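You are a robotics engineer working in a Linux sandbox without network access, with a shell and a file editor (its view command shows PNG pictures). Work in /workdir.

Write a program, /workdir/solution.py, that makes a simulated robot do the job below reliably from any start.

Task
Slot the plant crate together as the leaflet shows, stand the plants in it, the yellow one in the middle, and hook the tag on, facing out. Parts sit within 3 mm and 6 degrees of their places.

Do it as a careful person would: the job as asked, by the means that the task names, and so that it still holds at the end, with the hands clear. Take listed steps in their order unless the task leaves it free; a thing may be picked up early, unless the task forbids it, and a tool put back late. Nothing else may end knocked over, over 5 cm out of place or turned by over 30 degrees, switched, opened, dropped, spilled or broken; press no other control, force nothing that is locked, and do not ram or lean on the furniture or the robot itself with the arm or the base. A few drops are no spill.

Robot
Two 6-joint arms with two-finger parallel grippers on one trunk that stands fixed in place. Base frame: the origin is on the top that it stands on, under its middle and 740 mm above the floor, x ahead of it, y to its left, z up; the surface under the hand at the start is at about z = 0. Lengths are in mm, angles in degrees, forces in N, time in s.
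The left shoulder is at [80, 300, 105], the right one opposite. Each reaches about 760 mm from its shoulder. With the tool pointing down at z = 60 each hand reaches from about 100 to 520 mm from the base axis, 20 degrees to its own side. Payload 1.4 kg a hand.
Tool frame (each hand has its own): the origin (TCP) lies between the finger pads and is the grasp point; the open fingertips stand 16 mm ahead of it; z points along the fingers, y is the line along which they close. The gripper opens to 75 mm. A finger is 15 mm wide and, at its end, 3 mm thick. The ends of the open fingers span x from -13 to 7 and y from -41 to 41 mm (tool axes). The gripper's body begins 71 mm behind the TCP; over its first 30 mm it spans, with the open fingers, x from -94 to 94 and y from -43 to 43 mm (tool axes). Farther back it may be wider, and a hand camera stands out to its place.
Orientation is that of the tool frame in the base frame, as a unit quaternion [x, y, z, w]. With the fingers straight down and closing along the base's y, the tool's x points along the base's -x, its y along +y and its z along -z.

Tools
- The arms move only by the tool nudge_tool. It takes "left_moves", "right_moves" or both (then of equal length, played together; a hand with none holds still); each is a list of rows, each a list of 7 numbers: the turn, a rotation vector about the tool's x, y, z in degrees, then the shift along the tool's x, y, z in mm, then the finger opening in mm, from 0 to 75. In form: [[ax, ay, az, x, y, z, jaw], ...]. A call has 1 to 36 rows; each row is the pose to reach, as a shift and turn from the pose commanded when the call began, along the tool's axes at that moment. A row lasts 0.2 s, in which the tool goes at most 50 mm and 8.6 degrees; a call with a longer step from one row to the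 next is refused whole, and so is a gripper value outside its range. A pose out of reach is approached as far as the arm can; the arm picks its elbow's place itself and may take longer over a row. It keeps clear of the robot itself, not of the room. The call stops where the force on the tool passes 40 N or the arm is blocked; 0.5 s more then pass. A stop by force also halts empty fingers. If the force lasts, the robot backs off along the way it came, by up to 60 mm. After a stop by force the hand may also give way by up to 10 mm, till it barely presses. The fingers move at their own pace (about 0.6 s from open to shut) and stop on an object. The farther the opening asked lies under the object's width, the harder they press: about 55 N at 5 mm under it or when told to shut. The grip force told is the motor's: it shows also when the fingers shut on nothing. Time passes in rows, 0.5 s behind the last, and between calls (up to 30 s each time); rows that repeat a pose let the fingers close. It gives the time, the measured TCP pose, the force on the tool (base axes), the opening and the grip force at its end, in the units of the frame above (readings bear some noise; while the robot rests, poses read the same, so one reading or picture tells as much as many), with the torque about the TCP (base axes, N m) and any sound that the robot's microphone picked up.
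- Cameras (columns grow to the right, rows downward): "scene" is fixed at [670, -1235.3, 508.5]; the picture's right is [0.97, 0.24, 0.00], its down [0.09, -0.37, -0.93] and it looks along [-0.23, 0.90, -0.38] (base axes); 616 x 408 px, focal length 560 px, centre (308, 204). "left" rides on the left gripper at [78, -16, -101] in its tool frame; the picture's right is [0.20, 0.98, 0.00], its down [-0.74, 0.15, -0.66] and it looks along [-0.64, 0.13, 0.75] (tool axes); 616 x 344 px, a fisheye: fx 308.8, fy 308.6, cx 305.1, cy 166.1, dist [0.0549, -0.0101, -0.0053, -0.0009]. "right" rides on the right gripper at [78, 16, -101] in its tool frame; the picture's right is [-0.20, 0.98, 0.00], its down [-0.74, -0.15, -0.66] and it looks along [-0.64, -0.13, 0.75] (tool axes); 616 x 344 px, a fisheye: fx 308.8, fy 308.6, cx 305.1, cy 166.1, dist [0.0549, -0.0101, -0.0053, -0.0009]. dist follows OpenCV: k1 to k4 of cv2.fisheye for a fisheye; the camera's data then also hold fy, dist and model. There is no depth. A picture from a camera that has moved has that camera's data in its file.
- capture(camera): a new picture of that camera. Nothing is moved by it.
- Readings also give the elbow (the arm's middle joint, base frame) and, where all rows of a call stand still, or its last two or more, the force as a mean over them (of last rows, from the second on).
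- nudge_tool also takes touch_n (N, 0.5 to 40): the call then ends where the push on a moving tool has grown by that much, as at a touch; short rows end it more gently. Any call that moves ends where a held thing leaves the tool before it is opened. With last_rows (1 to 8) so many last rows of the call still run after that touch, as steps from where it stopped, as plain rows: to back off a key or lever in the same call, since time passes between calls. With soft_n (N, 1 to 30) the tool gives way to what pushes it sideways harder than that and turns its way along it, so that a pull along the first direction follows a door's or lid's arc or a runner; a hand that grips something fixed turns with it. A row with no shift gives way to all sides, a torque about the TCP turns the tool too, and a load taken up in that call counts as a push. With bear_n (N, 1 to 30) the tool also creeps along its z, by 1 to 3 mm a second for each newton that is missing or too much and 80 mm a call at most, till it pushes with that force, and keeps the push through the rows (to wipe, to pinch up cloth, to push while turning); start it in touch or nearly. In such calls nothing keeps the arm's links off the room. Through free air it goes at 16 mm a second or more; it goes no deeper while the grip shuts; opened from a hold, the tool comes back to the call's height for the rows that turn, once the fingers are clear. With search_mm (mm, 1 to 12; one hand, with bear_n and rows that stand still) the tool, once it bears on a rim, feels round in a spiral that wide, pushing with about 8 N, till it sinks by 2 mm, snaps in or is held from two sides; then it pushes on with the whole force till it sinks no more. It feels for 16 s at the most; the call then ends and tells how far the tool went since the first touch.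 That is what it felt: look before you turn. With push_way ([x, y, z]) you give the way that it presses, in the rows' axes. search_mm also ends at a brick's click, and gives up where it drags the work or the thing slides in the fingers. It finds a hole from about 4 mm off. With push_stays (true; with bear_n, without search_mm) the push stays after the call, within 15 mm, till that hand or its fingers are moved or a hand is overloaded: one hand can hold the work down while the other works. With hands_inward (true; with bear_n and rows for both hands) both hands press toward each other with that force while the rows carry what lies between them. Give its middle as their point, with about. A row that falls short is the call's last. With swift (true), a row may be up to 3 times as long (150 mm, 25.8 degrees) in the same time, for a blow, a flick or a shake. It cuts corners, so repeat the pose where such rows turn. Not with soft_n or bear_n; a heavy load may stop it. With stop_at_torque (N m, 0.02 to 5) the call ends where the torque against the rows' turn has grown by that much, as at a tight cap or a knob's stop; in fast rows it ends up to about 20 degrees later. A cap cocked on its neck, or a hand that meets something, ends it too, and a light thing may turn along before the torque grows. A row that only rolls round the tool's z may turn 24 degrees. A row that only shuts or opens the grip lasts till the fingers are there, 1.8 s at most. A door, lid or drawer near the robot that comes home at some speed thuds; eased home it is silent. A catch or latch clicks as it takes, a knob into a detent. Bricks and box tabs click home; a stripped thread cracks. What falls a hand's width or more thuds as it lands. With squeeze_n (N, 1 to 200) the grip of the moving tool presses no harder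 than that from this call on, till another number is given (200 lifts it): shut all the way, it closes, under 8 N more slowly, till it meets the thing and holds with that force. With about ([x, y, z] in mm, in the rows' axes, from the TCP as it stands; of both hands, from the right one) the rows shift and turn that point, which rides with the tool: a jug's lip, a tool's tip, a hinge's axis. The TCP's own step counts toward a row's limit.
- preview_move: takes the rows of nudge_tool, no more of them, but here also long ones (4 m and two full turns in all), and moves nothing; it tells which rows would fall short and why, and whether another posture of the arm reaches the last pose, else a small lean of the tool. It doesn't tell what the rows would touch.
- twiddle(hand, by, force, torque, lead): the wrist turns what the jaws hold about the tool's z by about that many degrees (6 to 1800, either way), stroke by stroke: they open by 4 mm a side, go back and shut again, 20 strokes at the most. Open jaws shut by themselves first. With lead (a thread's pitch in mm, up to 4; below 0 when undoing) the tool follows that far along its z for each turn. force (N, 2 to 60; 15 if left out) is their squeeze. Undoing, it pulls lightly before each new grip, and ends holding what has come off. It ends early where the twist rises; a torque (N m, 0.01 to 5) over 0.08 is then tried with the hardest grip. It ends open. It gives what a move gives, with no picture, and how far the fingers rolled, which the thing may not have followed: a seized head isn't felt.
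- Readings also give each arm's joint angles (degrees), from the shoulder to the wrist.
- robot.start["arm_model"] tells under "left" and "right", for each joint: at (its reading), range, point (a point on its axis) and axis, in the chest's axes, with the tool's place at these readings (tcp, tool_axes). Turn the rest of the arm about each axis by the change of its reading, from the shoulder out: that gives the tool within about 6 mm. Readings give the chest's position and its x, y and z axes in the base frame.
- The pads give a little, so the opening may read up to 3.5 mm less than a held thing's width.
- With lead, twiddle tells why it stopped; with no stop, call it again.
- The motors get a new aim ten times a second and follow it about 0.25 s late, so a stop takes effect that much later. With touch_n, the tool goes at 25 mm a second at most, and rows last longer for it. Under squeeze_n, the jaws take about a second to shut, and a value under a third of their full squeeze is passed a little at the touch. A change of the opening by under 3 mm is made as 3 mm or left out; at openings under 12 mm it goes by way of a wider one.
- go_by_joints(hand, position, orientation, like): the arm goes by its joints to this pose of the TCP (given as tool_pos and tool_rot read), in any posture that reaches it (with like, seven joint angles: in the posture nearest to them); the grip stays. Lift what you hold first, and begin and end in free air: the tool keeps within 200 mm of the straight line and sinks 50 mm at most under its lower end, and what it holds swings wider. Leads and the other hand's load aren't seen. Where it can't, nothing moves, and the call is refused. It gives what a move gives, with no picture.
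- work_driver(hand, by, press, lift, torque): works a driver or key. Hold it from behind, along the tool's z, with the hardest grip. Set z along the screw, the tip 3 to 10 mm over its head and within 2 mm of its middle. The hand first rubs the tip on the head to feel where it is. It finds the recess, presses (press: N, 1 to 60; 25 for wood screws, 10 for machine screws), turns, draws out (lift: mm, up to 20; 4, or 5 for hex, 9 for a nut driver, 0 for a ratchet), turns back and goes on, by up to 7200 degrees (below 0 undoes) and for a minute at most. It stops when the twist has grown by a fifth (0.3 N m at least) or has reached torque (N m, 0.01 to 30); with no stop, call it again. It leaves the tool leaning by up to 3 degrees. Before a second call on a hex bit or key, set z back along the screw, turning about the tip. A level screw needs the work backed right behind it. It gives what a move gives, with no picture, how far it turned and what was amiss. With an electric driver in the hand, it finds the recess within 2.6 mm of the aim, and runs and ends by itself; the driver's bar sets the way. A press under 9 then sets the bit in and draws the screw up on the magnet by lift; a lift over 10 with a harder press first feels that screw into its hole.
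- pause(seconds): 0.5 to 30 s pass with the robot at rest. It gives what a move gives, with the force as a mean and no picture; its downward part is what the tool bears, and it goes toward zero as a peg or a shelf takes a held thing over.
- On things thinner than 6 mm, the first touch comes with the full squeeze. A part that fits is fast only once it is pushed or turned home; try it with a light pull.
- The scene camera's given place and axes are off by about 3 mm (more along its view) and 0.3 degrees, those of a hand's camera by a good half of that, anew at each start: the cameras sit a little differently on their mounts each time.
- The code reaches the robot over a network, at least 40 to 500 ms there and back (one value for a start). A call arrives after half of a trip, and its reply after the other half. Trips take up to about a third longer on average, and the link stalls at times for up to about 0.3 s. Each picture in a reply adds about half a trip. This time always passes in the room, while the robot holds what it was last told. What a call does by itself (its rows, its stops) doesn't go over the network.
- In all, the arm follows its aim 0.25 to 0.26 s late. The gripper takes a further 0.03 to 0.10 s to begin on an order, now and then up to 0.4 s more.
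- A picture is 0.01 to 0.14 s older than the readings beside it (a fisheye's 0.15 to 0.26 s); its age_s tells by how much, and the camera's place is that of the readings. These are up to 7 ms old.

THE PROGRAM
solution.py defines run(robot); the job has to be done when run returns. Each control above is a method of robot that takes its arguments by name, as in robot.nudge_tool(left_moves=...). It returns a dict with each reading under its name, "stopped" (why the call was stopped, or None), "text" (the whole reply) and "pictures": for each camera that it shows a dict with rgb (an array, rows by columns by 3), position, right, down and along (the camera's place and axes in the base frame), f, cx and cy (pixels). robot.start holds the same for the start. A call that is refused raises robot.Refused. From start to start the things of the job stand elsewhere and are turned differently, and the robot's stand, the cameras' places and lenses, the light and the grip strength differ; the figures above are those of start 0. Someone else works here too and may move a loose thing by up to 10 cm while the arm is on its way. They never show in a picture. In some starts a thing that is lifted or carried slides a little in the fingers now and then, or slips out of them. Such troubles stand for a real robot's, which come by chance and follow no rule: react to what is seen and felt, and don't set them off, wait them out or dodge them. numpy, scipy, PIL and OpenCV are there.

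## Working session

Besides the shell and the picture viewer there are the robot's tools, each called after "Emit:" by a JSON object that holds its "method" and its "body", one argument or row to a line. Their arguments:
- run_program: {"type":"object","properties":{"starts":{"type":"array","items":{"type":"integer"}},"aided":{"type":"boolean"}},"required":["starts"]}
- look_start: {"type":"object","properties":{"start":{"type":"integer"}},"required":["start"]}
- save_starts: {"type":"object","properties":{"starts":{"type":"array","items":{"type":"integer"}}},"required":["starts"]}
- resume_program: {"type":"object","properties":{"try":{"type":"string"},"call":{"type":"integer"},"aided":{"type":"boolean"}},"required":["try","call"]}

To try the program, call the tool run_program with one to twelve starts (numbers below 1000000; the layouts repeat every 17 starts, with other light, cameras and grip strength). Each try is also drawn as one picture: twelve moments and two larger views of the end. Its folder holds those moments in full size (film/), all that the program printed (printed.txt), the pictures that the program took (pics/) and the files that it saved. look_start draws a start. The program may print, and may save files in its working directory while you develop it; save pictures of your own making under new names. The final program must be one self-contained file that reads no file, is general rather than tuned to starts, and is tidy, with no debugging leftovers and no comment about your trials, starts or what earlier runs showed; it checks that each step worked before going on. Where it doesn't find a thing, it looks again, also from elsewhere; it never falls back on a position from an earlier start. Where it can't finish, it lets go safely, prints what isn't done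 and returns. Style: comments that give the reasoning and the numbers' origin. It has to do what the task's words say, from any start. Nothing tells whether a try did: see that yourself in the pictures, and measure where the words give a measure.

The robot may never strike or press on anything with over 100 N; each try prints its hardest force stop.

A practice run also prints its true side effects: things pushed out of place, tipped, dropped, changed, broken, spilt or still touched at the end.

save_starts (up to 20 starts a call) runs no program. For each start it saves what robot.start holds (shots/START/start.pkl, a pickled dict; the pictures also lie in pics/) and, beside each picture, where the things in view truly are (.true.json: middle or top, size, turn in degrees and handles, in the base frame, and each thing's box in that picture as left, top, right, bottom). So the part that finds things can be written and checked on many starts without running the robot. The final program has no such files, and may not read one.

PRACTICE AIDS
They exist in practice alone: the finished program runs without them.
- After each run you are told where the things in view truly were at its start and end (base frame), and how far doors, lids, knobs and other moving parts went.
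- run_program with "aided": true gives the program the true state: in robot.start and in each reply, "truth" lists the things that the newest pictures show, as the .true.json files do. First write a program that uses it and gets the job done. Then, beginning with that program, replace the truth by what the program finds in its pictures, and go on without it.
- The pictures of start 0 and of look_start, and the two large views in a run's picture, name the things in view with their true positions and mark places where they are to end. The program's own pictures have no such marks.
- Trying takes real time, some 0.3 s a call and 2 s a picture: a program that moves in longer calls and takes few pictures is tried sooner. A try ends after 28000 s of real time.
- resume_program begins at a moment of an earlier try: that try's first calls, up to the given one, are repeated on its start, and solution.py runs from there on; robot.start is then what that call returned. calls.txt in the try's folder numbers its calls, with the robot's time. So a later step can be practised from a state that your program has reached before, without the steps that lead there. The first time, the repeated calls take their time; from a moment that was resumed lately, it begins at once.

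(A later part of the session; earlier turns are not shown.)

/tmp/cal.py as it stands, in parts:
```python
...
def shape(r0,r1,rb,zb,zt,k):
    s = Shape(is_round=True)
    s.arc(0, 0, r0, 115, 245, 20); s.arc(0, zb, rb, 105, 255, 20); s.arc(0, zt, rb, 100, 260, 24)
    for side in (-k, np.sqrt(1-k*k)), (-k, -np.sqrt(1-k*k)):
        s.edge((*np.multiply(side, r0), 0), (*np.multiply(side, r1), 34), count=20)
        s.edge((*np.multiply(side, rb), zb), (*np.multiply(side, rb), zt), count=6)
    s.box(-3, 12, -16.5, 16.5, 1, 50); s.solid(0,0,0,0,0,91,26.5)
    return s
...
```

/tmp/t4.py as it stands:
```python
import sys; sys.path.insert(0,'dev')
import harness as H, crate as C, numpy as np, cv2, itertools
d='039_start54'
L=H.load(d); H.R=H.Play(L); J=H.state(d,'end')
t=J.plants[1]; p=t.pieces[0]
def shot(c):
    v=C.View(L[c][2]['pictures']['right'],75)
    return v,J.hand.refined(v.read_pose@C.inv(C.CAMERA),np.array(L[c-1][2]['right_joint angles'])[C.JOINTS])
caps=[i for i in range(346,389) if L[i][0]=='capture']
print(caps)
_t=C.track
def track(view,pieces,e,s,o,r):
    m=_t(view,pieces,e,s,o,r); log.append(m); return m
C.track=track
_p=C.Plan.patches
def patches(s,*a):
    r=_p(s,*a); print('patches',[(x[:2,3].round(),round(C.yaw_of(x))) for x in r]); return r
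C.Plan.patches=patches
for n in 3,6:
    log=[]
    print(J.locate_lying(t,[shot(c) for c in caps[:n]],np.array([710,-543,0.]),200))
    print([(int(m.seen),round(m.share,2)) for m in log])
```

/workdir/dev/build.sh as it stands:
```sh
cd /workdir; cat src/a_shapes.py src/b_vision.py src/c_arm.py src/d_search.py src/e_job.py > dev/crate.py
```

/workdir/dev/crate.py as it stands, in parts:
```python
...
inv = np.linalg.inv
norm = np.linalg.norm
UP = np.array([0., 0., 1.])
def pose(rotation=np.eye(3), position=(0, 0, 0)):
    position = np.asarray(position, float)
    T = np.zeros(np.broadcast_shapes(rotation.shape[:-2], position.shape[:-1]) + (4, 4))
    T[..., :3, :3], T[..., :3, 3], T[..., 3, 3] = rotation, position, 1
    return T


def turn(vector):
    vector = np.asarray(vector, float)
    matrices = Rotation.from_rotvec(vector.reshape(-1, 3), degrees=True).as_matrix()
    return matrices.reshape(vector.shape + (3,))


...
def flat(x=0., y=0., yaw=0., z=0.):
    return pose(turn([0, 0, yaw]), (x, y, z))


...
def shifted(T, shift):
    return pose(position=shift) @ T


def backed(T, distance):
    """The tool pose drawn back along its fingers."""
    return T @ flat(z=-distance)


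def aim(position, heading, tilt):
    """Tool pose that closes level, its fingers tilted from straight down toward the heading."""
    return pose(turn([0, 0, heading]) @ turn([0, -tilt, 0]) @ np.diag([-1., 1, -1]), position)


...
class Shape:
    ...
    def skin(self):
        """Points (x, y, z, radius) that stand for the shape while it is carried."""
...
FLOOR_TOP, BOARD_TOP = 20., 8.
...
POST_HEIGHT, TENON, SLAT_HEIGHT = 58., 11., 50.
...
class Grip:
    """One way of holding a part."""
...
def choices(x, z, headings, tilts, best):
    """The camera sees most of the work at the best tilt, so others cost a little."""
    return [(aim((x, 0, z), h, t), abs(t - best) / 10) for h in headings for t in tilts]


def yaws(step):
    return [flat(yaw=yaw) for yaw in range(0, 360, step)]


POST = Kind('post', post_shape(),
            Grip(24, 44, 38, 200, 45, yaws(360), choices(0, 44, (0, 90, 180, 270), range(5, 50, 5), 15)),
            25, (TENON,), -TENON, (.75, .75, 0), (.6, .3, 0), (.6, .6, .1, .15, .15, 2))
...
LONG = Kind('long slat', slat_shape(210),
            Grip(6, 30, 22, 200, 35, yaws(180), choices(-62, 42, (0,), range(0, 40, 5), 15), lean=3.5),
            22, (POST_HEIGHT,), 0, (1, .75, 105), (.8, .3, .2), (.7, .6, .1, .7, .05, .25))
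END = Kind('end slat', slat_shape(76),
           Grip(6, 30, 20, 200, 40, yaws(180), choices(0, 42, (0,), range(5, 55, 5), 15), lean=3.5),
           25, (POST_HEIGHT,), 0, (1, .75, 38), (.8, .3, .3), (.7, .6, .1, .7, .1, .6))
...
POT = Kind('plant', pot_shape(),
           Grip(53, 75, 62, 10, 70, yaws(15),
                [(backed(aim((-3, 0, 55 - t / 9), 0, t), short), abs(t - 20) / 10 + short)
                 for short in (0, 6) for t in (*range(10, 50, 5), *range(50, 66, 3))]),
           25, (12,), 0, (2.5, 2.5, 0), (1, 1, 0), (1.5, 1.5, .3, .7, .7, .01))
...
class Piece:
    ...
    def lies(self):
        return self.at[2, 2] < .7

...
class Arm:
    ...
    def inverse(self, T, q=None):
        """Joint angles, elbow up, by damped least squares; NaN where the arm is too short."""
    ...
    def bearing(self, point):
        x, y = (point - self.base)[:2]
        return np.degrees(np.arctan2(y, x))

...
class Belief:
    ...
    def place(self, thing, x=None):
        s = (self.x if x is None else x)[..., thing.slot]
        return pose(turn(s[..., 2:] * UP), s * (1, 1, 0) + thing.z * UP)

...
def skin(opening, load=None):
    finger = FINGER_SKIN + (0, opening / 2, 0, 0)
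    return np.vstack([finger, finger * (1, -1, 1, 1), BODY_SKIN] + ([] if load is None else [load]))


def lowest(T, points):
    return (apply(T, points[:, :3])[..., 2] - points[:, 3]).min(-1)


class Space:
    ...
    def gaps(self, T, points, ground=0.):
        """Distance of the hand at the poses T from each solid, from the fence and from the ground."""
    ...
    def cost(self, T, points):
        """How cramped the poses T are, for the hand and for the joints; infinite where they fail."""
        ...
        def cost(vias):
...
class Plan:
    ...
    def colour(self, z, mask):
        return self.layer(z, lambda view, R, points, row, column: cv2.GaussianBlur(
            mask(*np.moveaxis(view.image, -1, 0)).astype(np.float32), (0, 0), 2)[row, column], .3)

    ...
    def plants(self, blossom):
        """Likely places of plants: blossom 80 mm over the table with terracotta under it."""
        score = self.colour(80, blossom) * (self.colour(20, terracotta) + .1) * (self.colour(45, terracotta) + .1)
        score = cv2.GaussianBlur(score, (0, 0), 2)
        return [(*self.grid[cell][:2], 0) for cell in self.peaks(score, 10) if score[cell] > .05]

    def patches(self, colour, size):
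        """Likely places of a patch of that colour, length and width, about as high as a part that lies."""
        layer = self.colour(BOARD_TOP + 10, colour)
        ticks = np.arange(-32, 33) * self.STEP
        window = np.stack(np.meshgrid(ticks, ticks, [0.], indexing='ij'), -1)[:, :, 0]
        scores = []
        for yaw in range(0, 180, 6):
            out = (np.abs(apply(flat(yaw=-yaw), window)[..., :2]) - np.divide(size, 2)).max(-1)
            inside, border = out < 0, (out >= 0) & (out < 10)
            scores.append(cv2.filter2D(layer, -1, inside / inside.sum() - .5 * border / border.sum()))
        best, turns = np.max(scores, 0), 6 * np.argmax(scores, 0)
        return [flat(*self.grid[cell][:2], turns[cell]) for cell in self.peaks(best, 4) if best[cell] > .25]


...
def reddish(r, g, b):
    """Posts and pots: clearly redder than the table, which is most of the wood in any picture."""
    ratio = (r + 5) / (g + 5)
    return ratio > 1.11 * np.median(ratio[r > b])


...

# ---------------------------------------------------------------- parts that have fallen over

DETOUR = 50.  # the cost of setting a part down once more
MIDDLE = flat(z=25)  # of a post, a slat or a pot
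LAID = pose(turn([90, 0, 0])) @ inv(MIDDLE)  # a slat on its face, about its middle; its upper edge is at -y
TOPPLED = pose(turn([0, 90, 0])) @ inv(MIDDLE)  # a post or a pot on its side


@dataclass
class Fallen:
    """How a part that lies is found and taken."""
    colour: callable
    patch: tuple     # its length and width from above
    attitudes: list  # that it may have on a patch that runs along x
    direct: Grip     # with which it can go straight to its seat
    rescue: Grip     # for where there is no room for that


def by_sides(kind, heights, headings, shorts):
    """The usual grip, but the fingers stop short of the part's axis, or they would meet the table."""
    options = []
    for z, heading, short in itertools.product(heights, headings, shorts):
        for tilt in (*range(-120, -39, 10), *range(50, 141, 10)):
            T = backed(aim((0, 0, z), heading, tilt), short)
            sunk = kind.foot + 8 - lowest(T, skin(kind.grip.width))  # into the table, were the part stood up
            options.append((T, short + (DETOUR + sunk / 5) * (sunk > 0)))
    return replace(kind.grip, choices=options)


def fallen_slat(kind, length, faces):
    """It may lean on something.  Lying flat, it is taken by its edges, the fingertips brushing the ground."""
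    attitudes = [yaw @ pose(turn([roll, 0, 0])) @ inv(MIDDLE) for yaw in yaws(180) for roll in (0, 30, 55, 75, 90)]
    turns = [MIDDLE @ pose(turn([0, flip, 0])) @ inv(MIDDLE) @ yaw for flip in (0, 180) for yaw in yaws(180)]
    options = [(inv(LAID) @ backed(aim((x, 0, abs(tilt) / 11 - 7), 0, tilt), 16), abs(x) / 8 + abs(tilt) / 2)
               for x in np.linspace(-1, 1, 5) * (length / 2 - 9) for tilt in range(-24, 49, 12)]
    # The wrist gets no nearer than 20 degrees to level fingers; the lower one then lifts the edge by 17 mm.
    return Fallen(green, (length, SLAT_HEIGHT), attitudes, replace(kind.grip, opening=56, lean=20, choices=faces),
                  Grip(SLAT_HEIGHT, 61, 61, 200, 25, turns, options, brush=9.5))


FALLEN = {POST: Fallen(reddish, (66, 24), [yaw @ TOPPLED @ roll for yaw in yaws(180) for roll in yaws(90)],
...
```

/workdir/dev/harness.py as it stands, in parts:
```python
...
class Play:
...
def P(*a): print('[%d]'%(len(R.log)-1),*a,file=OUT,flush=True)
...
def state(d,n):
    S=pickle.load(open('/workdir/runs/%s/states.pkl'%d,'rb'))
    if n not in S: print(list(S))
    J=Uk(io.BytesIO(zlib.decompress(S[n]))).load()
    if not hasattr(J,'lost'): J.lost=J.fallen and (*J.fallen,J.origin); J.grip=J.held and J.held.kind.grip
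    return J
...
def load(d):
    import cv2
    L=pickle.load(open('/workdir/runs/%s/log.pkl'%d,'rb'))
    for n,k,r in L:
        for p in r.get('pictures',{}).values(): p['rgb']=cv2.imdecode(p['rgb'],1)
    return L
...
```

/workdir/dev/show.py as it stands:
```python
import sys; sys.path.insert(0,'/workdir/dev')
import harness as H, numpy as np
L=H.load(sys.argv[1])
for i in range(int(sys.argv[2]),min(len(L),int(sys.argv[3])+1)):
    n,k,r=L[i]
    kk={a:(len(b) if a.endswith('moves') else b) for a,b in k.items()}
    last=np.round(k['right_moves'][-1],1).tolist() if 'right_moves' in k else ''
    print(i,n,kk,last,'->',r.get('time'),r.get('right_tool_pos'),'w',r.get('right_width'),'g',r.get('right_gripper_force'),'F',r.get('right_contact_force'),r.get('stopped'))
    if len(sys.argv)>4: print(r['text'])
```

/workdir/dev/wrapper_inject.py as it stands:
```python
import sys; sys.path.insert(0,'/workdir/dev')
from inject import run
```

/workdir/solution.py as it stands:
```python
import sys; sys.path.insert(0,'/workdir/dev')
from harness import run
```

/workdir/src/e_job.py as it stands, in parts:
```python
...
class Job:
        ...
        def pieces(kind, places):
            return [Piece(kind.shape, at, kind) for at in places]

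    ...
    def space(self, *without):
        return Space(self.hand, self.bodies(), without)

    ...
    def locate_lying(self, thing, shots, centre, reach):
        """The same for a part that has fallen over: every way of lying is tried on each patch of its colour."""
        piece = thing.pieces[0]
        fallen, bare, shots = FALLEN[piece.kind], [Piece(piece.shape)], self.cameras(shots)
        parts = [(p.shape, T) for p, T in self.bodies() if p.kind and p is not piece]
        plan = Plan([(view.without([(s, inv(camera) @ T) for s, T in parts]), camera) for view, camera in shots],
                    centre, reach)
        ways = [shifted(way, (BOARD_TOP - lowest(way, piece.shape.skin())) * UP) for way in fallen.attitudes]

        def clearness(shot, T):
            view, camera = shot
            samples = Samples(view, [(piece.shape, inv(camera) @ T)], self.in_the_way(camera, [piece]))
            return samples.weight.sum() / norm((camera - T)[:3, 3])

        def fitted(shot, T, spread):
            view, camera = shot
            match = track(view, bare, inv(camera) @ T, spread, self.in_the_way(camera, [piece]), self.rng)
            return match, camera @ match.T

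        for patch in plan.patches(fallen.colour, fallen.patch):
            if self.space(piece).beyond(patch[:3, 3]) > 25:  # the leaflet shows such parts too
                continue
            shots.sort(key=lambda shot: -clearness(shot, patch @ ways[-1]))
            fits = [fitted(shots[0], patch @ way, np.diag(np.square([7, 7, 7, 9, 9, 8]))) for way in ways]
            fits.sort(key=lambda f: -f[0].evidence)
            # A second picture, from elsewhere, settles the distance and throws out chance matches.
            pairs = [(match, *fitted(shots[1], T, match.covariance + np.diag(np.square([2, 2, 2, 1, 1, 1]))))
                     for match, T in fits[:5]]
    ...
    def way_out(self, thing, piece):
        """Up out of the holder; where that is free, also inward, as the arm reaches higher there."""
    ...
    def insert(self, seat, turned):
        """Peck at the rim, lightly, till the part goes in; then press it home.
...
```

```bash
cd /workdir; cat > /tmp/e1.py <<'E'
import sys; sys.path.insert(0,'dev'); from ed import *
sub('d_search','''    def patches(self, colour, size):
        """Likely places of a patch of that colour, length and width, about as high as a part that lies."""
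        layer = self.colour(BOARD_TOP + 10, colour)
''','''    def patches(self, colour, length, width, height):
        """Likely places of a patch of that colour and size."""
        layer = self.colour(height, colour)
''')
sub('d_search','np.divide(size, 2)).max(-1)','(length / 2, width / 2)).max(-1)')
sub('d_search','''    """Posts and pots: clearly redder''','''    """Posts: clearly redder''')
cut('d_search','''

# ---------------------------------------------------------------- parts that have fallen over''',None,'''
# ---------------------------------------------------------------- parts that have fallen over

DETOUR = 50.  # the cost of setting a part down once more
MIDDLE = flat(z=25)  # of a post or a slat
LAID = pose(turn([90, 0, 0])) @ inv(MIDDLE)  # a slat on its face, about its middle; its upper edge is at -y
TOPPLED_POST = pose(turn([0, 90, 0]), (0, 0, 12)) @ inv(MIDDLE)
TOPPLED_POT = pose(turn([0, 79, 0]), (-76, 0, 19))  # on its foot and its band, the flowers over the origin


@dataclass
class Fallen:
    """How a part that lies is found and taken."""
    colour: callable  # None for a plant, which is found by its flowers
    patch: tuple      # length and width of that colour from above, and its height over the table
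    attitudes: list   # that the part may have on the ground, with the patch along x
    direct: Grip      # with which it can go straight to its seat
    rescue: Grip      # for where there is no room for that


def by_sides(kind, heights, headings, tilts, shorts):
    """The usual grip, but the fingers stop short of the part's axis, or they would meet the table."""
    options = []
    for z, heading, tilt, short in itertools.product(heights, headings, tilts, shorts):
        T = backed(aim((0, 0, z), heading, tilt), short)
        sunk = kind.foot + 8 - lowest(T, skin(kind.grip.width))  # into the table, were the part stood up
        options.append((T, short + (DETOUR + sunk / 5) * (sunk > 0)))
    return replace(kind.grip, choices=options)


def fallen_slat(kind, length, faces):
    """It may lean on something.  Lying flat, it is taken by its edges, the fingertips brushing the ground."""
    attitudes = [yaw @ pose(turn([roll, 0, 0])) @ inv(MIDDLE) for yaw in yaws(180) for roll in (0, 30, 55, 75, 90)]
    attitudes = [shifted(T, -lowest(T, kind.shape.skin()) * UP) for T in attitudes]
    turns = [MIDDLE @ pose(turn([0, flip, 0])) @ inv(MIDDLE) @ yaw for flip in (0, 180) for yaw in yaws(180)]
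    options = [(inv(LAID) @ backed(aim((x, 0, abs(tilt) / 11 - 7), 0, tilt), 16), abs(x) / 8 + abs(tilt) / 2)
               for x in np.linspace(-1, 1, 5) * (length / 2 - 9) for tilt in range(-24, 49, 12)]
    # The wrist gets no nearer than 20 degrees to level fingers; the lower one then lifts the edge by 17 mm.
    return Fallen(green, (length, SLAT_HEIGHT, 18), attitudes, replace(kind.grip, opening=56, lean=20, choices=faces),
                  Grip(SLAT_HEIGHT, 61, 61, 200, 25, turns, options, brush=9.5))


FALLEN = {POST: Fallen(reddish, (66, 24, 18), [yaw @ TOPPLED_POST @ roll for yaw in yaws(180) for roll in yaws(90)],
                       POST.grip, by_sides(POST, (44, 30, 14), (0, 90, 180, 270),
                                           (*range(-120, -39, 10), *range(50, 141, 10)), (8, 11))),
          POT: Fallen(None, (36, 36, 40), [yaw @ TOPPLED_POT for yaw in yaws(20)],
                      POT.grip, by_sides(POT, (45,), (0,), (*range(-120, -9, 10), *range(50, 141, 10)), (0, 5))),
          LONG: fallen_slat(LONG, 210, LONG.grip.choices),
          END: fallen_slat(END, 76, choices(0, 50, (0,), range(0, 30, 5), 15))}  # shallow, to miss a post under it
''')
sub('e_job','''        ways = [shifted(way, (BOARD_TOP - lowest(way, piece.shape.skin())) * UP) for way in fallen.attitudes]
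''','''        ways = [shifted(way, BOARD_TOP * UP) for way in fallen.attitudes]
''')
sub('e_job','plan.patches(fallen.colour, fallen.patch)','plan.patches(fallen.colour or self.blossom[piece], *fallen.patch)')
E
python3 /tmp/e1.py; sh dev/build.sh; sed -i 's/print(\[(int(m.seen),round(m.share,2)) for m in log\])/print([(int(m.seen),round(float(m.share),2)) for m in log], J.belief.x[t.slot], t.z, t.pieces[0].at[:3,2])/' /tmp/t4.py; python3 /tmp/t4.py
```

```text
[347, 349, 351, 354, 356, 358, 361, 363, 365, 367, 369, 372, 374, 376, 378, 380, 382, 384, 386, 388]
patches [(array([ 614., -435.]), 6), (array([ 634., -431.]), 6), (array([ 614., -415.]), 78), (array([ 594., -431.]), 90)]
True
[(77, 0.29), (75, 0.17), (75, 0.21), (115, 0.26), (138, 0.36), (112, 0.28), (108, 0.87), (108, 0.73), (78, 0.46), (74, 0.59), (116, 0.2), (111, 0.27), (100, 0.37), (79, 0.29), (59, 0.11), (71, 0.32), (72, 0.4), (66, 0.32), (112, 0.8), (112, 0.83), (55, 0.52), (88, 0.35), (38, 0.49)] [ 673.6 -488.7    0. ] 33.852605169030255 [-0.7  0.8 -0. ]
patches [(array([ 610., -435.]), 6), (array([ 630., -431.]), 6), (array([ 590., -435.]), 6), (array([ 614., -415.]), 78)]
True
[(72, 0.3), (111, 0.39), (89, 0.24), (114, 0.33), (122, 0.2), (111, 0.39), (108, 0.87), (108, 0.75), (50, 0.51), (98, 0.32), (114, 0.42), (134, 0.4), (86, 0.3), (80, 0.42), (52, 0.12), (77, 0.3), (70, 0.27), (68, 0.42), (82, 0.85), (82, 0.84), (41, 0.48), (89, 0.29), (89, 0.3)] [ 673.5 -491.5    0. ] 32.68932576693277 [-0.7  0.7  0. ]
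```

```bash
cd /workdir; cat > /tmp/e1.py <<'E'
import sys; sys.path.insert(0,'dev'); from ed import *
sub('d_search','TOPPLED_POT = pose(turn([0, 79, 0]), (-76, 0, 19))  # on its foot and its band, the flowers over the origin','TOPPLED_POT = pose(turn([0, 90, 0]), (-78, 0, 26.4))  # on its band, the flowers over the origin')
sub('d_search','(36, 36, 40)','(36, 36, 36)')
E
python3 /tmp/e1.py; sh dev/build.sh; python3 /tmp/t4.py | grep -v '^\[3' | cut -c1-400; cp dev/wrapper_inject.py solution.py; echo '{"try":"039_start49","call":"end","parts":1,"code":"J.belief.loosen(J.plants[0].slot,(4,4,2))"}' > dev/inject.json; tail -3 runs/039_start49/calls.txt; tail -3 runs/039_start54/calls.txt
```

```text
patches [(array([ 618., -435.]), 6), (array([ 638., -431.]), 6), (array([ 598., -435.]), 90), (array([ 618., -415.]), 78)]
True
[(56, 0.28), (86, 0.29), (89, 0.29), (136, 0.27), (138, 0.2), (134, 0.39), (113, 0.61), (108, 0.75), (106, 0.51), (109, 0.39), (119, 0.25), (138, 0.3), (84, 0.3), (81, 0.4), (71, 0.09), (56, 0.3), (48, 0.3), (63, 0.41), (108, 0.81), (116, 0.52), (91, 0.45), (32, 0.59), (0, 0.0)] [ 673.5 -488.4    0. ] 33.668591432432265 [-0.7  0.7  0. ]
patches [(array([ 618., -435.]), 6), (array([ 638., -431.]), 6), (array([ 598., -435.]), 6), (array([ 618., -455.]), 6)]
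True
[(56, 0.28), (81, 0.27), (81, 0.1), (136, 0.34), (138, 0.2), (108, 0.87), (108, 0.88), (111, 0.57), (92, 0.49), (81, 0.67), (122, 0.23), (123, 0.3), (116, 0.29), (83, 0.38), (85, 0.24), (56, 0.3), (48, 0.3), (45, 0.36), (82, 0.85), (82, 0.84), (58, 0.46), (101, 0.58), (58, 0.48)] [ 673.8 -491.6    0. ] 32.55425124868205 [-0.7  0.7  0. ]
439 791.9 s nudge_tool
440 792.0 s capture
441 793.5 s nudge_tool
387 769.6 s nudge_tool
388 769.9 s capture
389 802.1 s nudge_tool
```

Emit:
{"method": "resume_program", "body": {
  "try": "039_start49",
  "call": 441
}}

```text
start 49: the program ran to its end; ended at 857 s after 33 calls; force stops 0; side effects: none; picture: runs/040_start49/film.png
truly, at the start (base frame, mm): crate floor middle [418.0, -333.0, 10.0], turned -47.0 degrees; grooved corner post middle [98.0, -63.0, 44.0], turned -54.0 degrees; grooved corner post middle [128.0, -105.0, 44.0], turned 36.0 degrees; grooved corner post middle [159.0, -147.0, 44.0], turned 36.0 degrees; grooved corner post middle [189.0, -189.0, 44.0], turned -54.0 degrees; long slat middle [330.0, 9.0, 33.0], turned -54.0 degrees; long slat middle [281.0, -26.0, 33.0], turned -54.0 degrees; end slat middle [182.0, -26.0, 33.0], turned -54.0 degrees; end slat middle [250.0, -120.0, 33.0], turned -54.0 degrees; pink dwarf dianthus middle [635.0, -435.0, 54.0], turned 37.0 degrees; yellow dwarf dianthus middle [723.0, -519.0, 54.0], turned 107.0 degrees; pink dwarf dianthus middle [745.0, -415.0, 54.0], turned 177.0 degrees; chalk tag middle [599.0, -537.0, 34.0], turned -53.0 degrees; crate timber board middle [233.0, -61.0, 10.0], turned -54.0 degrees; plant crate leaflet middle [663.0, -58.0, 133.0], turned -43.0 degrees
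truly, at the end (base frame, mm): crate floor middle [418.0, -333.0, 10.0], turned -47.0 degrees; grooved corner post middle [528.0, -384.0, 44.0], turned 134.0 degrees; grooved corner post middle [462.0, -446.0, 44.0], turned 42.0 degrees; grooved corner post middle [308.0, -283.0, 44.0], turned -47.0 degrees; grooved corner post middle [374.0, -221.0, 44.0], turned -136.0 degrees; long slat middle [383.0, -365.0, 45.0], turned 133.0 degrees; long slat middle [453.0, -300.0, 45.0], turned 133.0 degrees; end slat middle [339.0, -250.0, 45.0], turned -137.0 degrees; end slat middle [497.0, -417.0, 45.0], turned -137.0 degrees; pink dwarf dianthus middle [371.0, -286.0, 54.0], turned 122.0 degrees; yellow dwarf dianthus middle [723.0, -519.0, 54.0], turned 107.0 degrees; pink dwarf dianthus middle [462.0, -381.0, 54.0], turned -43.0 degrees; chalk tag middle [599.0, -537.0, 34.0], turned -53.0 degrees; crate timber board middle [232.0, -62.0, 10.0], turned -54.0 degrees; crate plant board middle [679.0, -477.0, 24.0], turned -53.0 degrees; plant crate leaflet middle [663.0, -58.0, 133.0], turned -43.0 degrees
parts done
```

```bash
cd /workdir; grep -v blooms runs/040_start49/detail.txt | cut -c1-150 | grep -E "TAKE|miss|SAY|STAGE|INSERT|HOME|held" | head -20; echo '{"try":"039_start54","call":"end","parts":2,"code":"J.find_again(J.plants[1])"}' > dev/inject.json
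```

```text
[2] TAKE plant pink plant [0. 0.] heading -149 tilt 45 t 794.8 cpu 3
[14]   held n108 0.83 d2 [-1.9 -0.3  2.5 -0.1  1.9  0.2] mount [ 0.3 -0.7 -1. ] w 50.5 
[14]  miss [ 0.2 -0.4 -0.3  0.1 -0.5 -0.2] w 50.5
[17]   held n92 0.92 d0 [-1.7 -0.2  2.7 -0.1  2.2  0.1] mount [ 0.3 -0.7 -1. ] w 50.5 
[17] INSERT plant [66.  0.] turn 60
[19]   held n100 0.88 d0 [-2.  -0.3  2.9 -0.   2.4  0.1] mount [ 0.3 -0.6 -1. ] w 50.5 
[21]   held n102 0.85 d0 [-2.1 -0.3  3.  -0.1  2.4  0.2] mount [ 0.3 -0.6 -1. ] w 50.5 
[23]   held n22 0.70 d0 [-2.1 -0.3  3.  -0.1  2.4  0.2] mount [ 0.3 -0.7 -1. ] w 50.5 FAIL
[25]   held n1 0.00 d0 [-2.1 -0.3  3.1 -0.1  2.4  0.2] mount [ 0.3 -0.7 -1. ] w 50.5 FAIL
[27]   held n0 0.00 d0 [-2.1 -0.3  3.1 -0.1  2.4  0.2] mount [ 0.3 -0.7 -1. ] w 50.5 FAIL
[27] HOME
[31] SAY parts done
```

Emit:
{"method": "resume_program", "body": {
  "try": "039_start54",
  "call": 389
}}

```text
start 54: the program ran to its end; ended at 835 s after 13 calls; force stops 0; side effects: none; picture: runs/041_start54/film.png
truly, at the start (base frame, mm): crate floor middle [451.0, -292.0, 10.0], turned -34.0 degrees; grooved corner post middle [96.0, -86.0, 44.0], turned -48.0 degrees; grooved corner post middle [130.0, -125.0, 44.0], turned 42.0 degrees; grooved corner post middle [165.0, -164.0, 44.0], turned 42.0 degrees; grooved corner post middle [200.0, -203.0, 44.0], turned -48.0 degrees; long slat middle [320.0, 8.0, 33.0], turned -48.0 degrees; long slat middle [275.0, -32.0, 33.0], turned -48.0 degrees; end slat middle [176.0, -41.0, 33.0], turned -48.0 degrees; end slat middle [253.0, -128.0, 33.0], turned -48.0 degrees; pink dwarf dianthus middle [596.0, -471.0, 54.0], turned 49.0 degrees; yellow dwarf dianthus middle [700.0, -534.0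, 54.0], turned 119.0 degrees; pink dwarf dianthus middle [699.0, -428.0, 54.0], turned -171.0 degrees; chalk tag middle [583.0, -579.0, 34.0], turned -41.0 degrees; crate timber board middle [230.0, -71.0, 10.0], turned -48.0 degrees; plant crate leaflet middle [677.0, -95.0, 133.0], turned -40.0 degrees; crate plant board middle [648.0, -503.0, 24.0], turned -41.0 degrees
truly, at the end (base frame, mm): crate floor middle [451.0, -292.0, 10.0], turned -34.0 degrees; grooved corner post middle [568.0, -317.0, 44.0], turned 145.0 degrees; grooved corner post middle [518.0, -392.0, 44.0], turned 56.0 degrees; grooved corner post middle [383.0, -192.0, 44.0], turned -125.0 degrees; grooved corner post middle [332.0, -266.0, 44.0], turned -34.0 degrees; long slat middle [423.0, -331.0, 45.0], turned 146.0 degrees; long slat middle [476.0, -252.0, 45.0], turned 146.0 degrees; end slat middle [546.0, -356.0, 45.0], turned -124.0 degrees; end slat middle [355.0, -228.0, 45.0], turned 55.0 degrees; pink dwarf dianthus middle [395.0, -256.0, 54.0], turned 120.0 degrees; yellow dwarf dianthus middle [634.0, -449.0, 34.0], turned 42.0 degrees; pink dwarf dianthus middle [505.0, -329.0, 54.0], turned -160.0 degrees; chalk tag middle [583.0, -579.0, 34.0], turned -41.0 degrees; crate timber board middle [229.0, -72.0, 10.0], turned -48.0 degrees; crate plant board middle [648.0, -503.0, 24.0], turned -41.0 degrees
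Stopped: the fingers cannot get at a fallen plant
```

```bash
cd /workdir; cat > /tmp/t5.py <<'E'
import sys; sys.path.insert(0,'dev')
import harness as H, crate as C, numpy as np, cv2, itertools
d='041_start54'
L=H.load(d); H.R=H.Play(L); J=H.state(d,'end')
t=J.plants[1]; p=t.pieces[0]; P=J.belief.place(t)@p.at; print(P, J.arm.bearing(P[:3,3]), C.norm(P[:2,3]-J.arm.base[:2]))
sp=J.space(p)
for lean in 0,10,15,20:
  for name,g in ('direct',C.POT.grip),('rescue',C.FALLEN[C.POT].rescue):
    turns=np.array([T@C.flat(z=44)@C.pose(C.turn([r,0,0]))@C.flat(z=-44) for T in g.turns for r in {-lean,lean}])
    T=P@turns[:,None]@g.grasps
    room=J.arm.room(J.arm.inverse(T)-sp.offset); gaps=sp.gaps(T,C.skin(75))
    ok=room>2
    a,b,c=sp.cost(T,C.skin(75)),sp.cost(C.backed(T,70),C.skin(75)),sp.cost(C.shifted(T,J.way_out(t,p)),C.skin(53))
    tot=a+.5*b+.5*c+g.costs
    i=np.unravel_index(np.where(ok,gaps.min(-1),-99).argmax(),ok.shape)
    print(lean,name,ok.sum(),'best gap %.1f'%gaps.min(-1)[i],gaps[i].argmin(),'room %.1f'%room[i],'tilt %.0f'%np.degrees(np.arccos(-T[i][2,2])),a[i],b[i],c[i],'min',tot.min())
E
python3 /tmp/t5.py
```

```text
[[   0.    -0.7   -0.7  674.4]
 [  -0.    -0.7    0.7 -489.7]
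 [  -1.    -0.    -0.    33.8]
 [   0.     0.     0.     1. ]] -17.1451331923397 643.097843117839
0 direct 95 best gap -19.3 13 room 10.9 tilt 77 inf inf inf min inf
0 rescue 141 best gap -3.2 30 room 12.6 tilt 46 inf 0.0 0.0 min inf
10 direct 207 best gap -16.4 13 room 19.0 tilt 72 inf 12.195778928218896 inf min inf
10 rescue 315 best gap -1.4 12 room 10.2 tilt 31 81.59722280374736 0.0 0.02667682354919613 min 138.49901848364186
15 direct 212 best gap -12.0 17 room 2.3 tilt 45 inf inf inf min inf
15 rescue 307 best gap -1.4 30 room 10.5 tilt 43 88.92080388998862 0.0 0.0 min 151.39535725595258
20 direct 237 best gap -6.7 17 room 5.7 tilt 42 inf 11.980767294330724 12.43970832700709 min inf
20 rescue 305 best gap -1.8 30 room 39.9 tilt 42 92.06701835912119 0.0 0.0 min 152.33522367003386
```

```bash
cd /workdir; cat > /tmp/e1.py <<'E'
import sys; sys.path.insert(0,'dev'); from ed import *
sub('d_search','(*range(-120, -9, 10), *range(50, 141, 10)), (0, 5))),','range(-120, 141, 8), (0, 5, 9))),')
E
python3 /tmp/e1.py; sh dev/build.sh; sed -i 's/for lean in 0,10,15,20/for lean in 0,10/' /tmp/t5.py; python3 /tmp/t5.py | tail -4
```

```text
0 direct 95 best gap -19.3 13 room 10.9 tilt 77 inf inf inf min inf
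0 rescue 399 best gap -1.0 30 room 13.4 tilt 35 64.08504275136073 0.0 0.0 min 128.7396255222992
10 direct 207 best gap -16.4 13 room 19.0 tilt 72 inf 12.195778928218896 inf min inf
10 rescue 845 best gap -0.7 30 room 35.7 tilt 36 63.11067465778189 0.0 0.0 min 125.03944566547763
```

Emit:
{"method": "resume_program", "body": {
  "try": "039_start54",
  "call": 389
}}

```text
start 54: the program ran to its end; ended at 1082 s after 110 calls; force stops 0; side effects: none; picture: runs/042_start54/film.png
truly, at the start (base frame, mm): crate floor middle [451.0, -292.0, 10.0], turned -34.0 degrees; grooved corner post middle [96.0, -86.0, 44.0], turned -48.0 degrees; grooved corner post middle [130.0, -125.0, 44.0], turned 42.0 degrees; grooved corner post middle [165.0, -164.0, 44.0], turned 42.0 degrees; grooved corner post middle [200.0, -203.0, 44.0], turned -48.0 degrees; long slat middle [320.0, 8.0, 33.0], turned -48.0 degrees; long slat middle [275.0, -32.0, 33.0], turned -48.0 degrees; end slat middle [176.0, -41.0, 33.0], turned -48.0 degrees; end slat middle [253.0, -128.0, 33.0], turned -48.0 degrees; pink dwarf dianthus middle [596.0, -471.0, 54.0], turned 49.0 degrees; yellow dwarf dianthus middle [700.0, -534.0, 54.0], turned 119.0 degrees; pink dwarf dianthus middle [699.0, -428.0, 54.0], turned -171.0 degrees; chalk tag middle [583.0, -579.0, 34.0], turned -41.0 degrees; crate timber board middle [230.0, -71.0, 10.0], turned -48.0 degrees; plant crate leaflet middle [677.0, -95.0, 133.0], turned -40.0 degrees; crate plant board middle [648.0, -503.0, 24.0], turned -41.0 degrees
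truly, at the end (base frame, mm): crate floor middle [451.0, -292.0, 10.0], turned -34.0 degrees; grooved corner post middle [569.0, -317.0, 44.0], turned 146.0 degrees; grooved corner post middle [518.0, -392.0, 44.0], turned 53.0 degrees; grooved corner post middle [383.0, -192.0, 44.0], turned -125.0 degrees; grooved corner post middle [333.0, -266.0, 44.0], turned -32.0 degrees; long slat middle [424.0, -330.0, 45.0], turned 146.0 degrees; long slat middle [476.0, -252.0, 45.0], turned 146.0 degrees; end slat middle [546.0, -355.0, 45.0], turned -124.0 degrees; end slat middle [356.0, -227.0, 45.0], turned 55.0 degrees; pink dwarf dianthus middle [395.0, -256.0, 54.0], turned 120.0 degrees; yellow dwarf dianthus middle [451.0, -292.0, 54.0], turned -24.0 degrees; pink dwarf dianthus middle [505.0, -329.0, 54.0], turned -160.0 degrees; chalk tag middle [355.0, -355.0, 5.0], turned -178.0 degrees; crate timber board middle [229.0, -72.0, 10.0], turned -48.0 degrees; crate plant board middle [648.0, -502.0, 24.0], turned -41.0 degrees
Trying again: a pose is out of reach
Stopped: the tag cannot be brought to its place
```

```bash
cd /workdir; grep -v blooms runs/042_start54/detail.txt | cut -c1-150 | grep -E "TAKE|miss|SAY|STAGE|INSERT|HOME"; sed -n '/TAKE tag/,$p' runs/042_start54/detail.txt | cut -c1-150 | head -60
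```

```text
[8] TAKE plant yellow plant [0. 0.] heading -58 tilt 72 t 823.4 cpu 17
[22]  miss [-0.9 -1.  -0.5  0.3  0.  -0.1] w 51.3
[22] STAGE
[32] TAKE plant pink plant [0. 0.] heading -138 tilt 40 t 890.7 cpu 42
[44]  miss [ 1.6  1.4 -4.3 -0.3 -0.5  0.6] w 50.5
[47] INSERT plant [0. 0.] turn 0
[57] HOME
[63] TAKE tag plant board [ -0.  -99.6] heading -1 tilt 40 t 965.0 cpu 57
[75]  miss [ 0.2  0.6 -0.6  0.2  0.1 -0.1] w 13.2
[78] INSERT tag [  0.  -47.5] turn 0
[96] SAY Trying again: a pose is out of reach
[101] SAY Stopped: the tag cannot be brought to its place
[102] STAGE
[63] TAKE tag plant board [ -0.  -99.6] heading -1 tilt 40 t 965.0 cpu 57
[65]   see plant board n178 0.88 d0 [ 657.1 -510.3  -41. ] off [-0.2  0.1 -0.1 -2.3  1.1  0.5] 
[67]   see plant board n214 0.86 d0 [ 657.2 -510.2  -41. ] off [-0.2  0.1 -0.1 -2.2  1.1  0.5] 
[70]   see plant board n262 0.72 d1 [ 657.3 -510.7  -41. ] off [-0.2 -0.  -0.  -2.2  1.   0.4] 
[75]   held n89 0.85 d2 [ 0.4  0.  -0.2  0.1 -0.9  0.1] mount [ 1.1  0.4 -3.1] w 13.2 
[75]  miss [ 0.2  0.6 -0.6  0.2  0.1 -0.1] w 13.2
[78]   held n95 0.78 d0 [ 0.3  0.  -0.5  0.1 -0.8  0.2] mount [ 1.1  0.4 -3.1] w 13.2 
[78]   see crate floor n533 0.88 d1 [ 460.2 -297.7  -34.5] off [-0.1 -0.1 -0.4 -2.   1.7  0.6] 
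[78] INSERT tag [  0.  -47.5] turn 0
[82]   held n90 0.69 d0 [ 0.5  0.  -0.6  0.1 -0.7  0.2] mount [ 1.1  0.4 -3.1] w 13.2 
[82]   see crate floor n250 0.88 d1 [ 460.3 -297.7  -34.6] off [-0.1 -0.1 -0.4 -1.9  1.4  0.3] 
[82]  ERR [-1.54, -0.41, 0.5, 51.16] F [1.1, -0.1, 0.9]
[84]   held n89 0.64 d0 [ 0.5  0.  -0.7  0.2 -0.8  0.2] mount [ 1.1  0.4 -3.1] w 13.2 
[84]   see crate floor n210 0.88 d0 [ 460.4 -297.5  -34.6] off [-0.1 -0.2 -0.3 -1.9  1.4  0.4] 
[84]  ERR [3.14, 0.28, -0.16, 40.8] F [0.0, -0.4, 1.5]
[84]   lag [ 2.  2.  1. -0.  2.  3.]
[86]   held n87 0.78 d0 [ 0.5  0.  -0.7  0.2 -0.5  0.3] mount [ 1.1  0.5 -3.1] w 13.2 
[86]   see crate floor n206 0.88 d0 [ 460.4 -297.3  -34.6] off [-0.2 -0.2 -0.3 -1.9  1.4  0.4] 
[86]  ERR [-0.29, -0.82, -0.2, 35.05] F [0.1, -1.2, 1.0]
[86]   lag [ 2.  2.  3. -3.  1.  3.]
[88]   held n85 0.73 d0 [ 0.5  0.  -0.6  0.2 -0.5  0.3] mount [ 1.1  0.5 -3.1] w 13.2 
[88]   see crate floor n198 0.84 d0 [ 460.5 -297.3  -34.6] off [-0.2 -0.2 -0.2 -1.9  1.4  0.4] 
[88]  ERR [-0.23, 0.3, 0.31, 34.0] F [1.2, -0.9, 0.9]
[88]   lag [ 2.  2.  2. -2.  3.  4.]
[90]   held n75 0.76 d1 [ 0.5  0.  -0.7  0.2 -0.5  0.3] mount [ 1.1  0.5 -3.1] w 13.2 
[90]   see crate floor n162 0.89 d0 [ 460.6 -297.3  -34.6] off [-0.2 -0.2 -0.2 -2.   1.4  0.5] 
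[90]  ERR [-0.79, -0.0, 0.19, 25.83] F [-1.2, 0.1, 0.2]
[92]   held n52 0.82 d11 [  7.5   0.1 -12.3  -0.1 -44.1   0.4] mount [ 1.1  0.5 -3.1] w 13.2 
[92]   see crate floor n191 0.83 d0 [ 460.5 -297.2  -34.6] off [-0.2 -0.2 -0.2 -1.9  1.4  0.5] 
[92]  ERR [-5.49, 0.09, -0.0, 19.8] F [0.2, -0.3, 0.1]
[94]   held n87 0.57 d0 [  5.9   0.1  -9.6  -0.2 -40.3   0.4] mount [ 1.1  0.5 -3.1] w 13.2 
[94]   see crate floor n292 0.91 d1 [ 460.4 -297.1  -34.6] off [-0.2 -0.  -0.4 -2.3  1.6  0.7] 
[94]  ERR [3.5, 0.26, -0.37, 30.23] F [1.7, -0.8, 0.2]
[94]   lag [ 2.  1.  3. -2.  3.  4.]
[96]   held n46 0.65 d15 [ 15.    0.2  20.9  -0.9 -63.2  -0.3] mount [ 1.1  0.5 -3.1] w 13.2 
[96]   see crate floor n282 0.87 d0 [ 460.3 -297.   -34.6] off [-0.2 -0.  -0.4 -2.2  1.5  0.7] 
[96]  ERR [-4.82, -0.28, 0.84, 5.12] F [2.1, -0.1, 0.2]
[96]   lag [ 2. -1.  3. -3.  3.  3.]
[96] SAY Trying again: a pose is out of reach
[101]   held n48 0.49 d0 [ 14.1   0.1  16.4  -0.2 -63.3   0.2] mount [ 1.1  0.5 -3.2] w 13.2 
[101]   see crate floor n655 0.88 d1 [ 460.5 -297.2  -34.5] off [-0.2 -0.2 -0.5 -1.9  1.6  0.6] 
[101] SAY Stopped: the tag cannot be brought to its place
[102] STAGE
[104]   held n42 0.64 d0 [ 14.3   0.1  16.1  -0.1 -63.2   0.4] mount [ 1.1  0.5 -3.2] w 13.2 
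[104]   see plant board n159 0.96 d1 [ 657.7 -510.7  -41.3] off [-0.2  0.  -0.2 -2.2  1.3  0.3] 
[110] end t 1081.6 cpu 91
```

```bash
cd /workdir; python3 dev/ov.py 042_start54 a.png 2 3 crop=150,20,470,260 88 90 92 94 96 101; python3 dev/show.py 042_start54 87 97 | cut -c1-220
```

```text
87 nudge_tool {'right_moves': 15} [-0.1, -0.3, -0.1, 0.1, 0.6, 0.5, 0.0] -> 1020.6 [419.3, -326.1, 100.3] w 13.2 g 14.8 F [1.2, -0.9, 0.9] None
88 capture {'camera': 'right'}  -> None None w None g None F None None
89 nudge_tool {'right_moves': 6} [-0.0, -0.0, 0.0, 5.4, 0.1, 7.2, 0.0] -> 1025.2 [418.6, -326.1, 92.1] w 13.2 g 15.0 F [-1.2, 0.1, 0.2] None
90 capture {'camera': 'right'}  -> None None w None g None F None None
91 nudge_tool {'right_moves': 11} [-0.0, -0.0, 0.0, 12.0, 0.2, 15.8, 0.0] -> 1030.8 [419.1, -326.1, 71.2] w 13.2 g 15.1 F [0.2, -0.3, 0.1] None
92 capture {'camera': 'right'}  -> None None w None g None F None None
93 nudge_tool {'right_moves': 21} [-0.2, 43.7, 1.0, -18.5, 1.0, -15.5, 0.0] -> 1039.1 [424.4, -328.2, 94.8] w 13.2 g 14.9 F [1.7, -0.8, 0.2] None
94 capture {'camera': 'right'}  -> None None w None g None F None None
95 nudge_tool {'right_moves': 15} [0.1, -3.3, -0.3, 4.1, -0.7, -2.7, 0.0] -> 1045.5 [421.1, -326.7, 94.8] w 13.2 g 14.8 F [2.1, -0.1, 0.2] None
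96 capture {'camera': 'right'}  -> None None w None g None F None None
97 nudge_tool {'right_moves': 3} [0.0, -0.0, -0.0, 0.0, 0.0, -0.0, 0.0] -> 1049.4 [421.1, -326.6, 94.8] w 13.2 g 15.3 F [2.7, -0.7, 0.5] None
```

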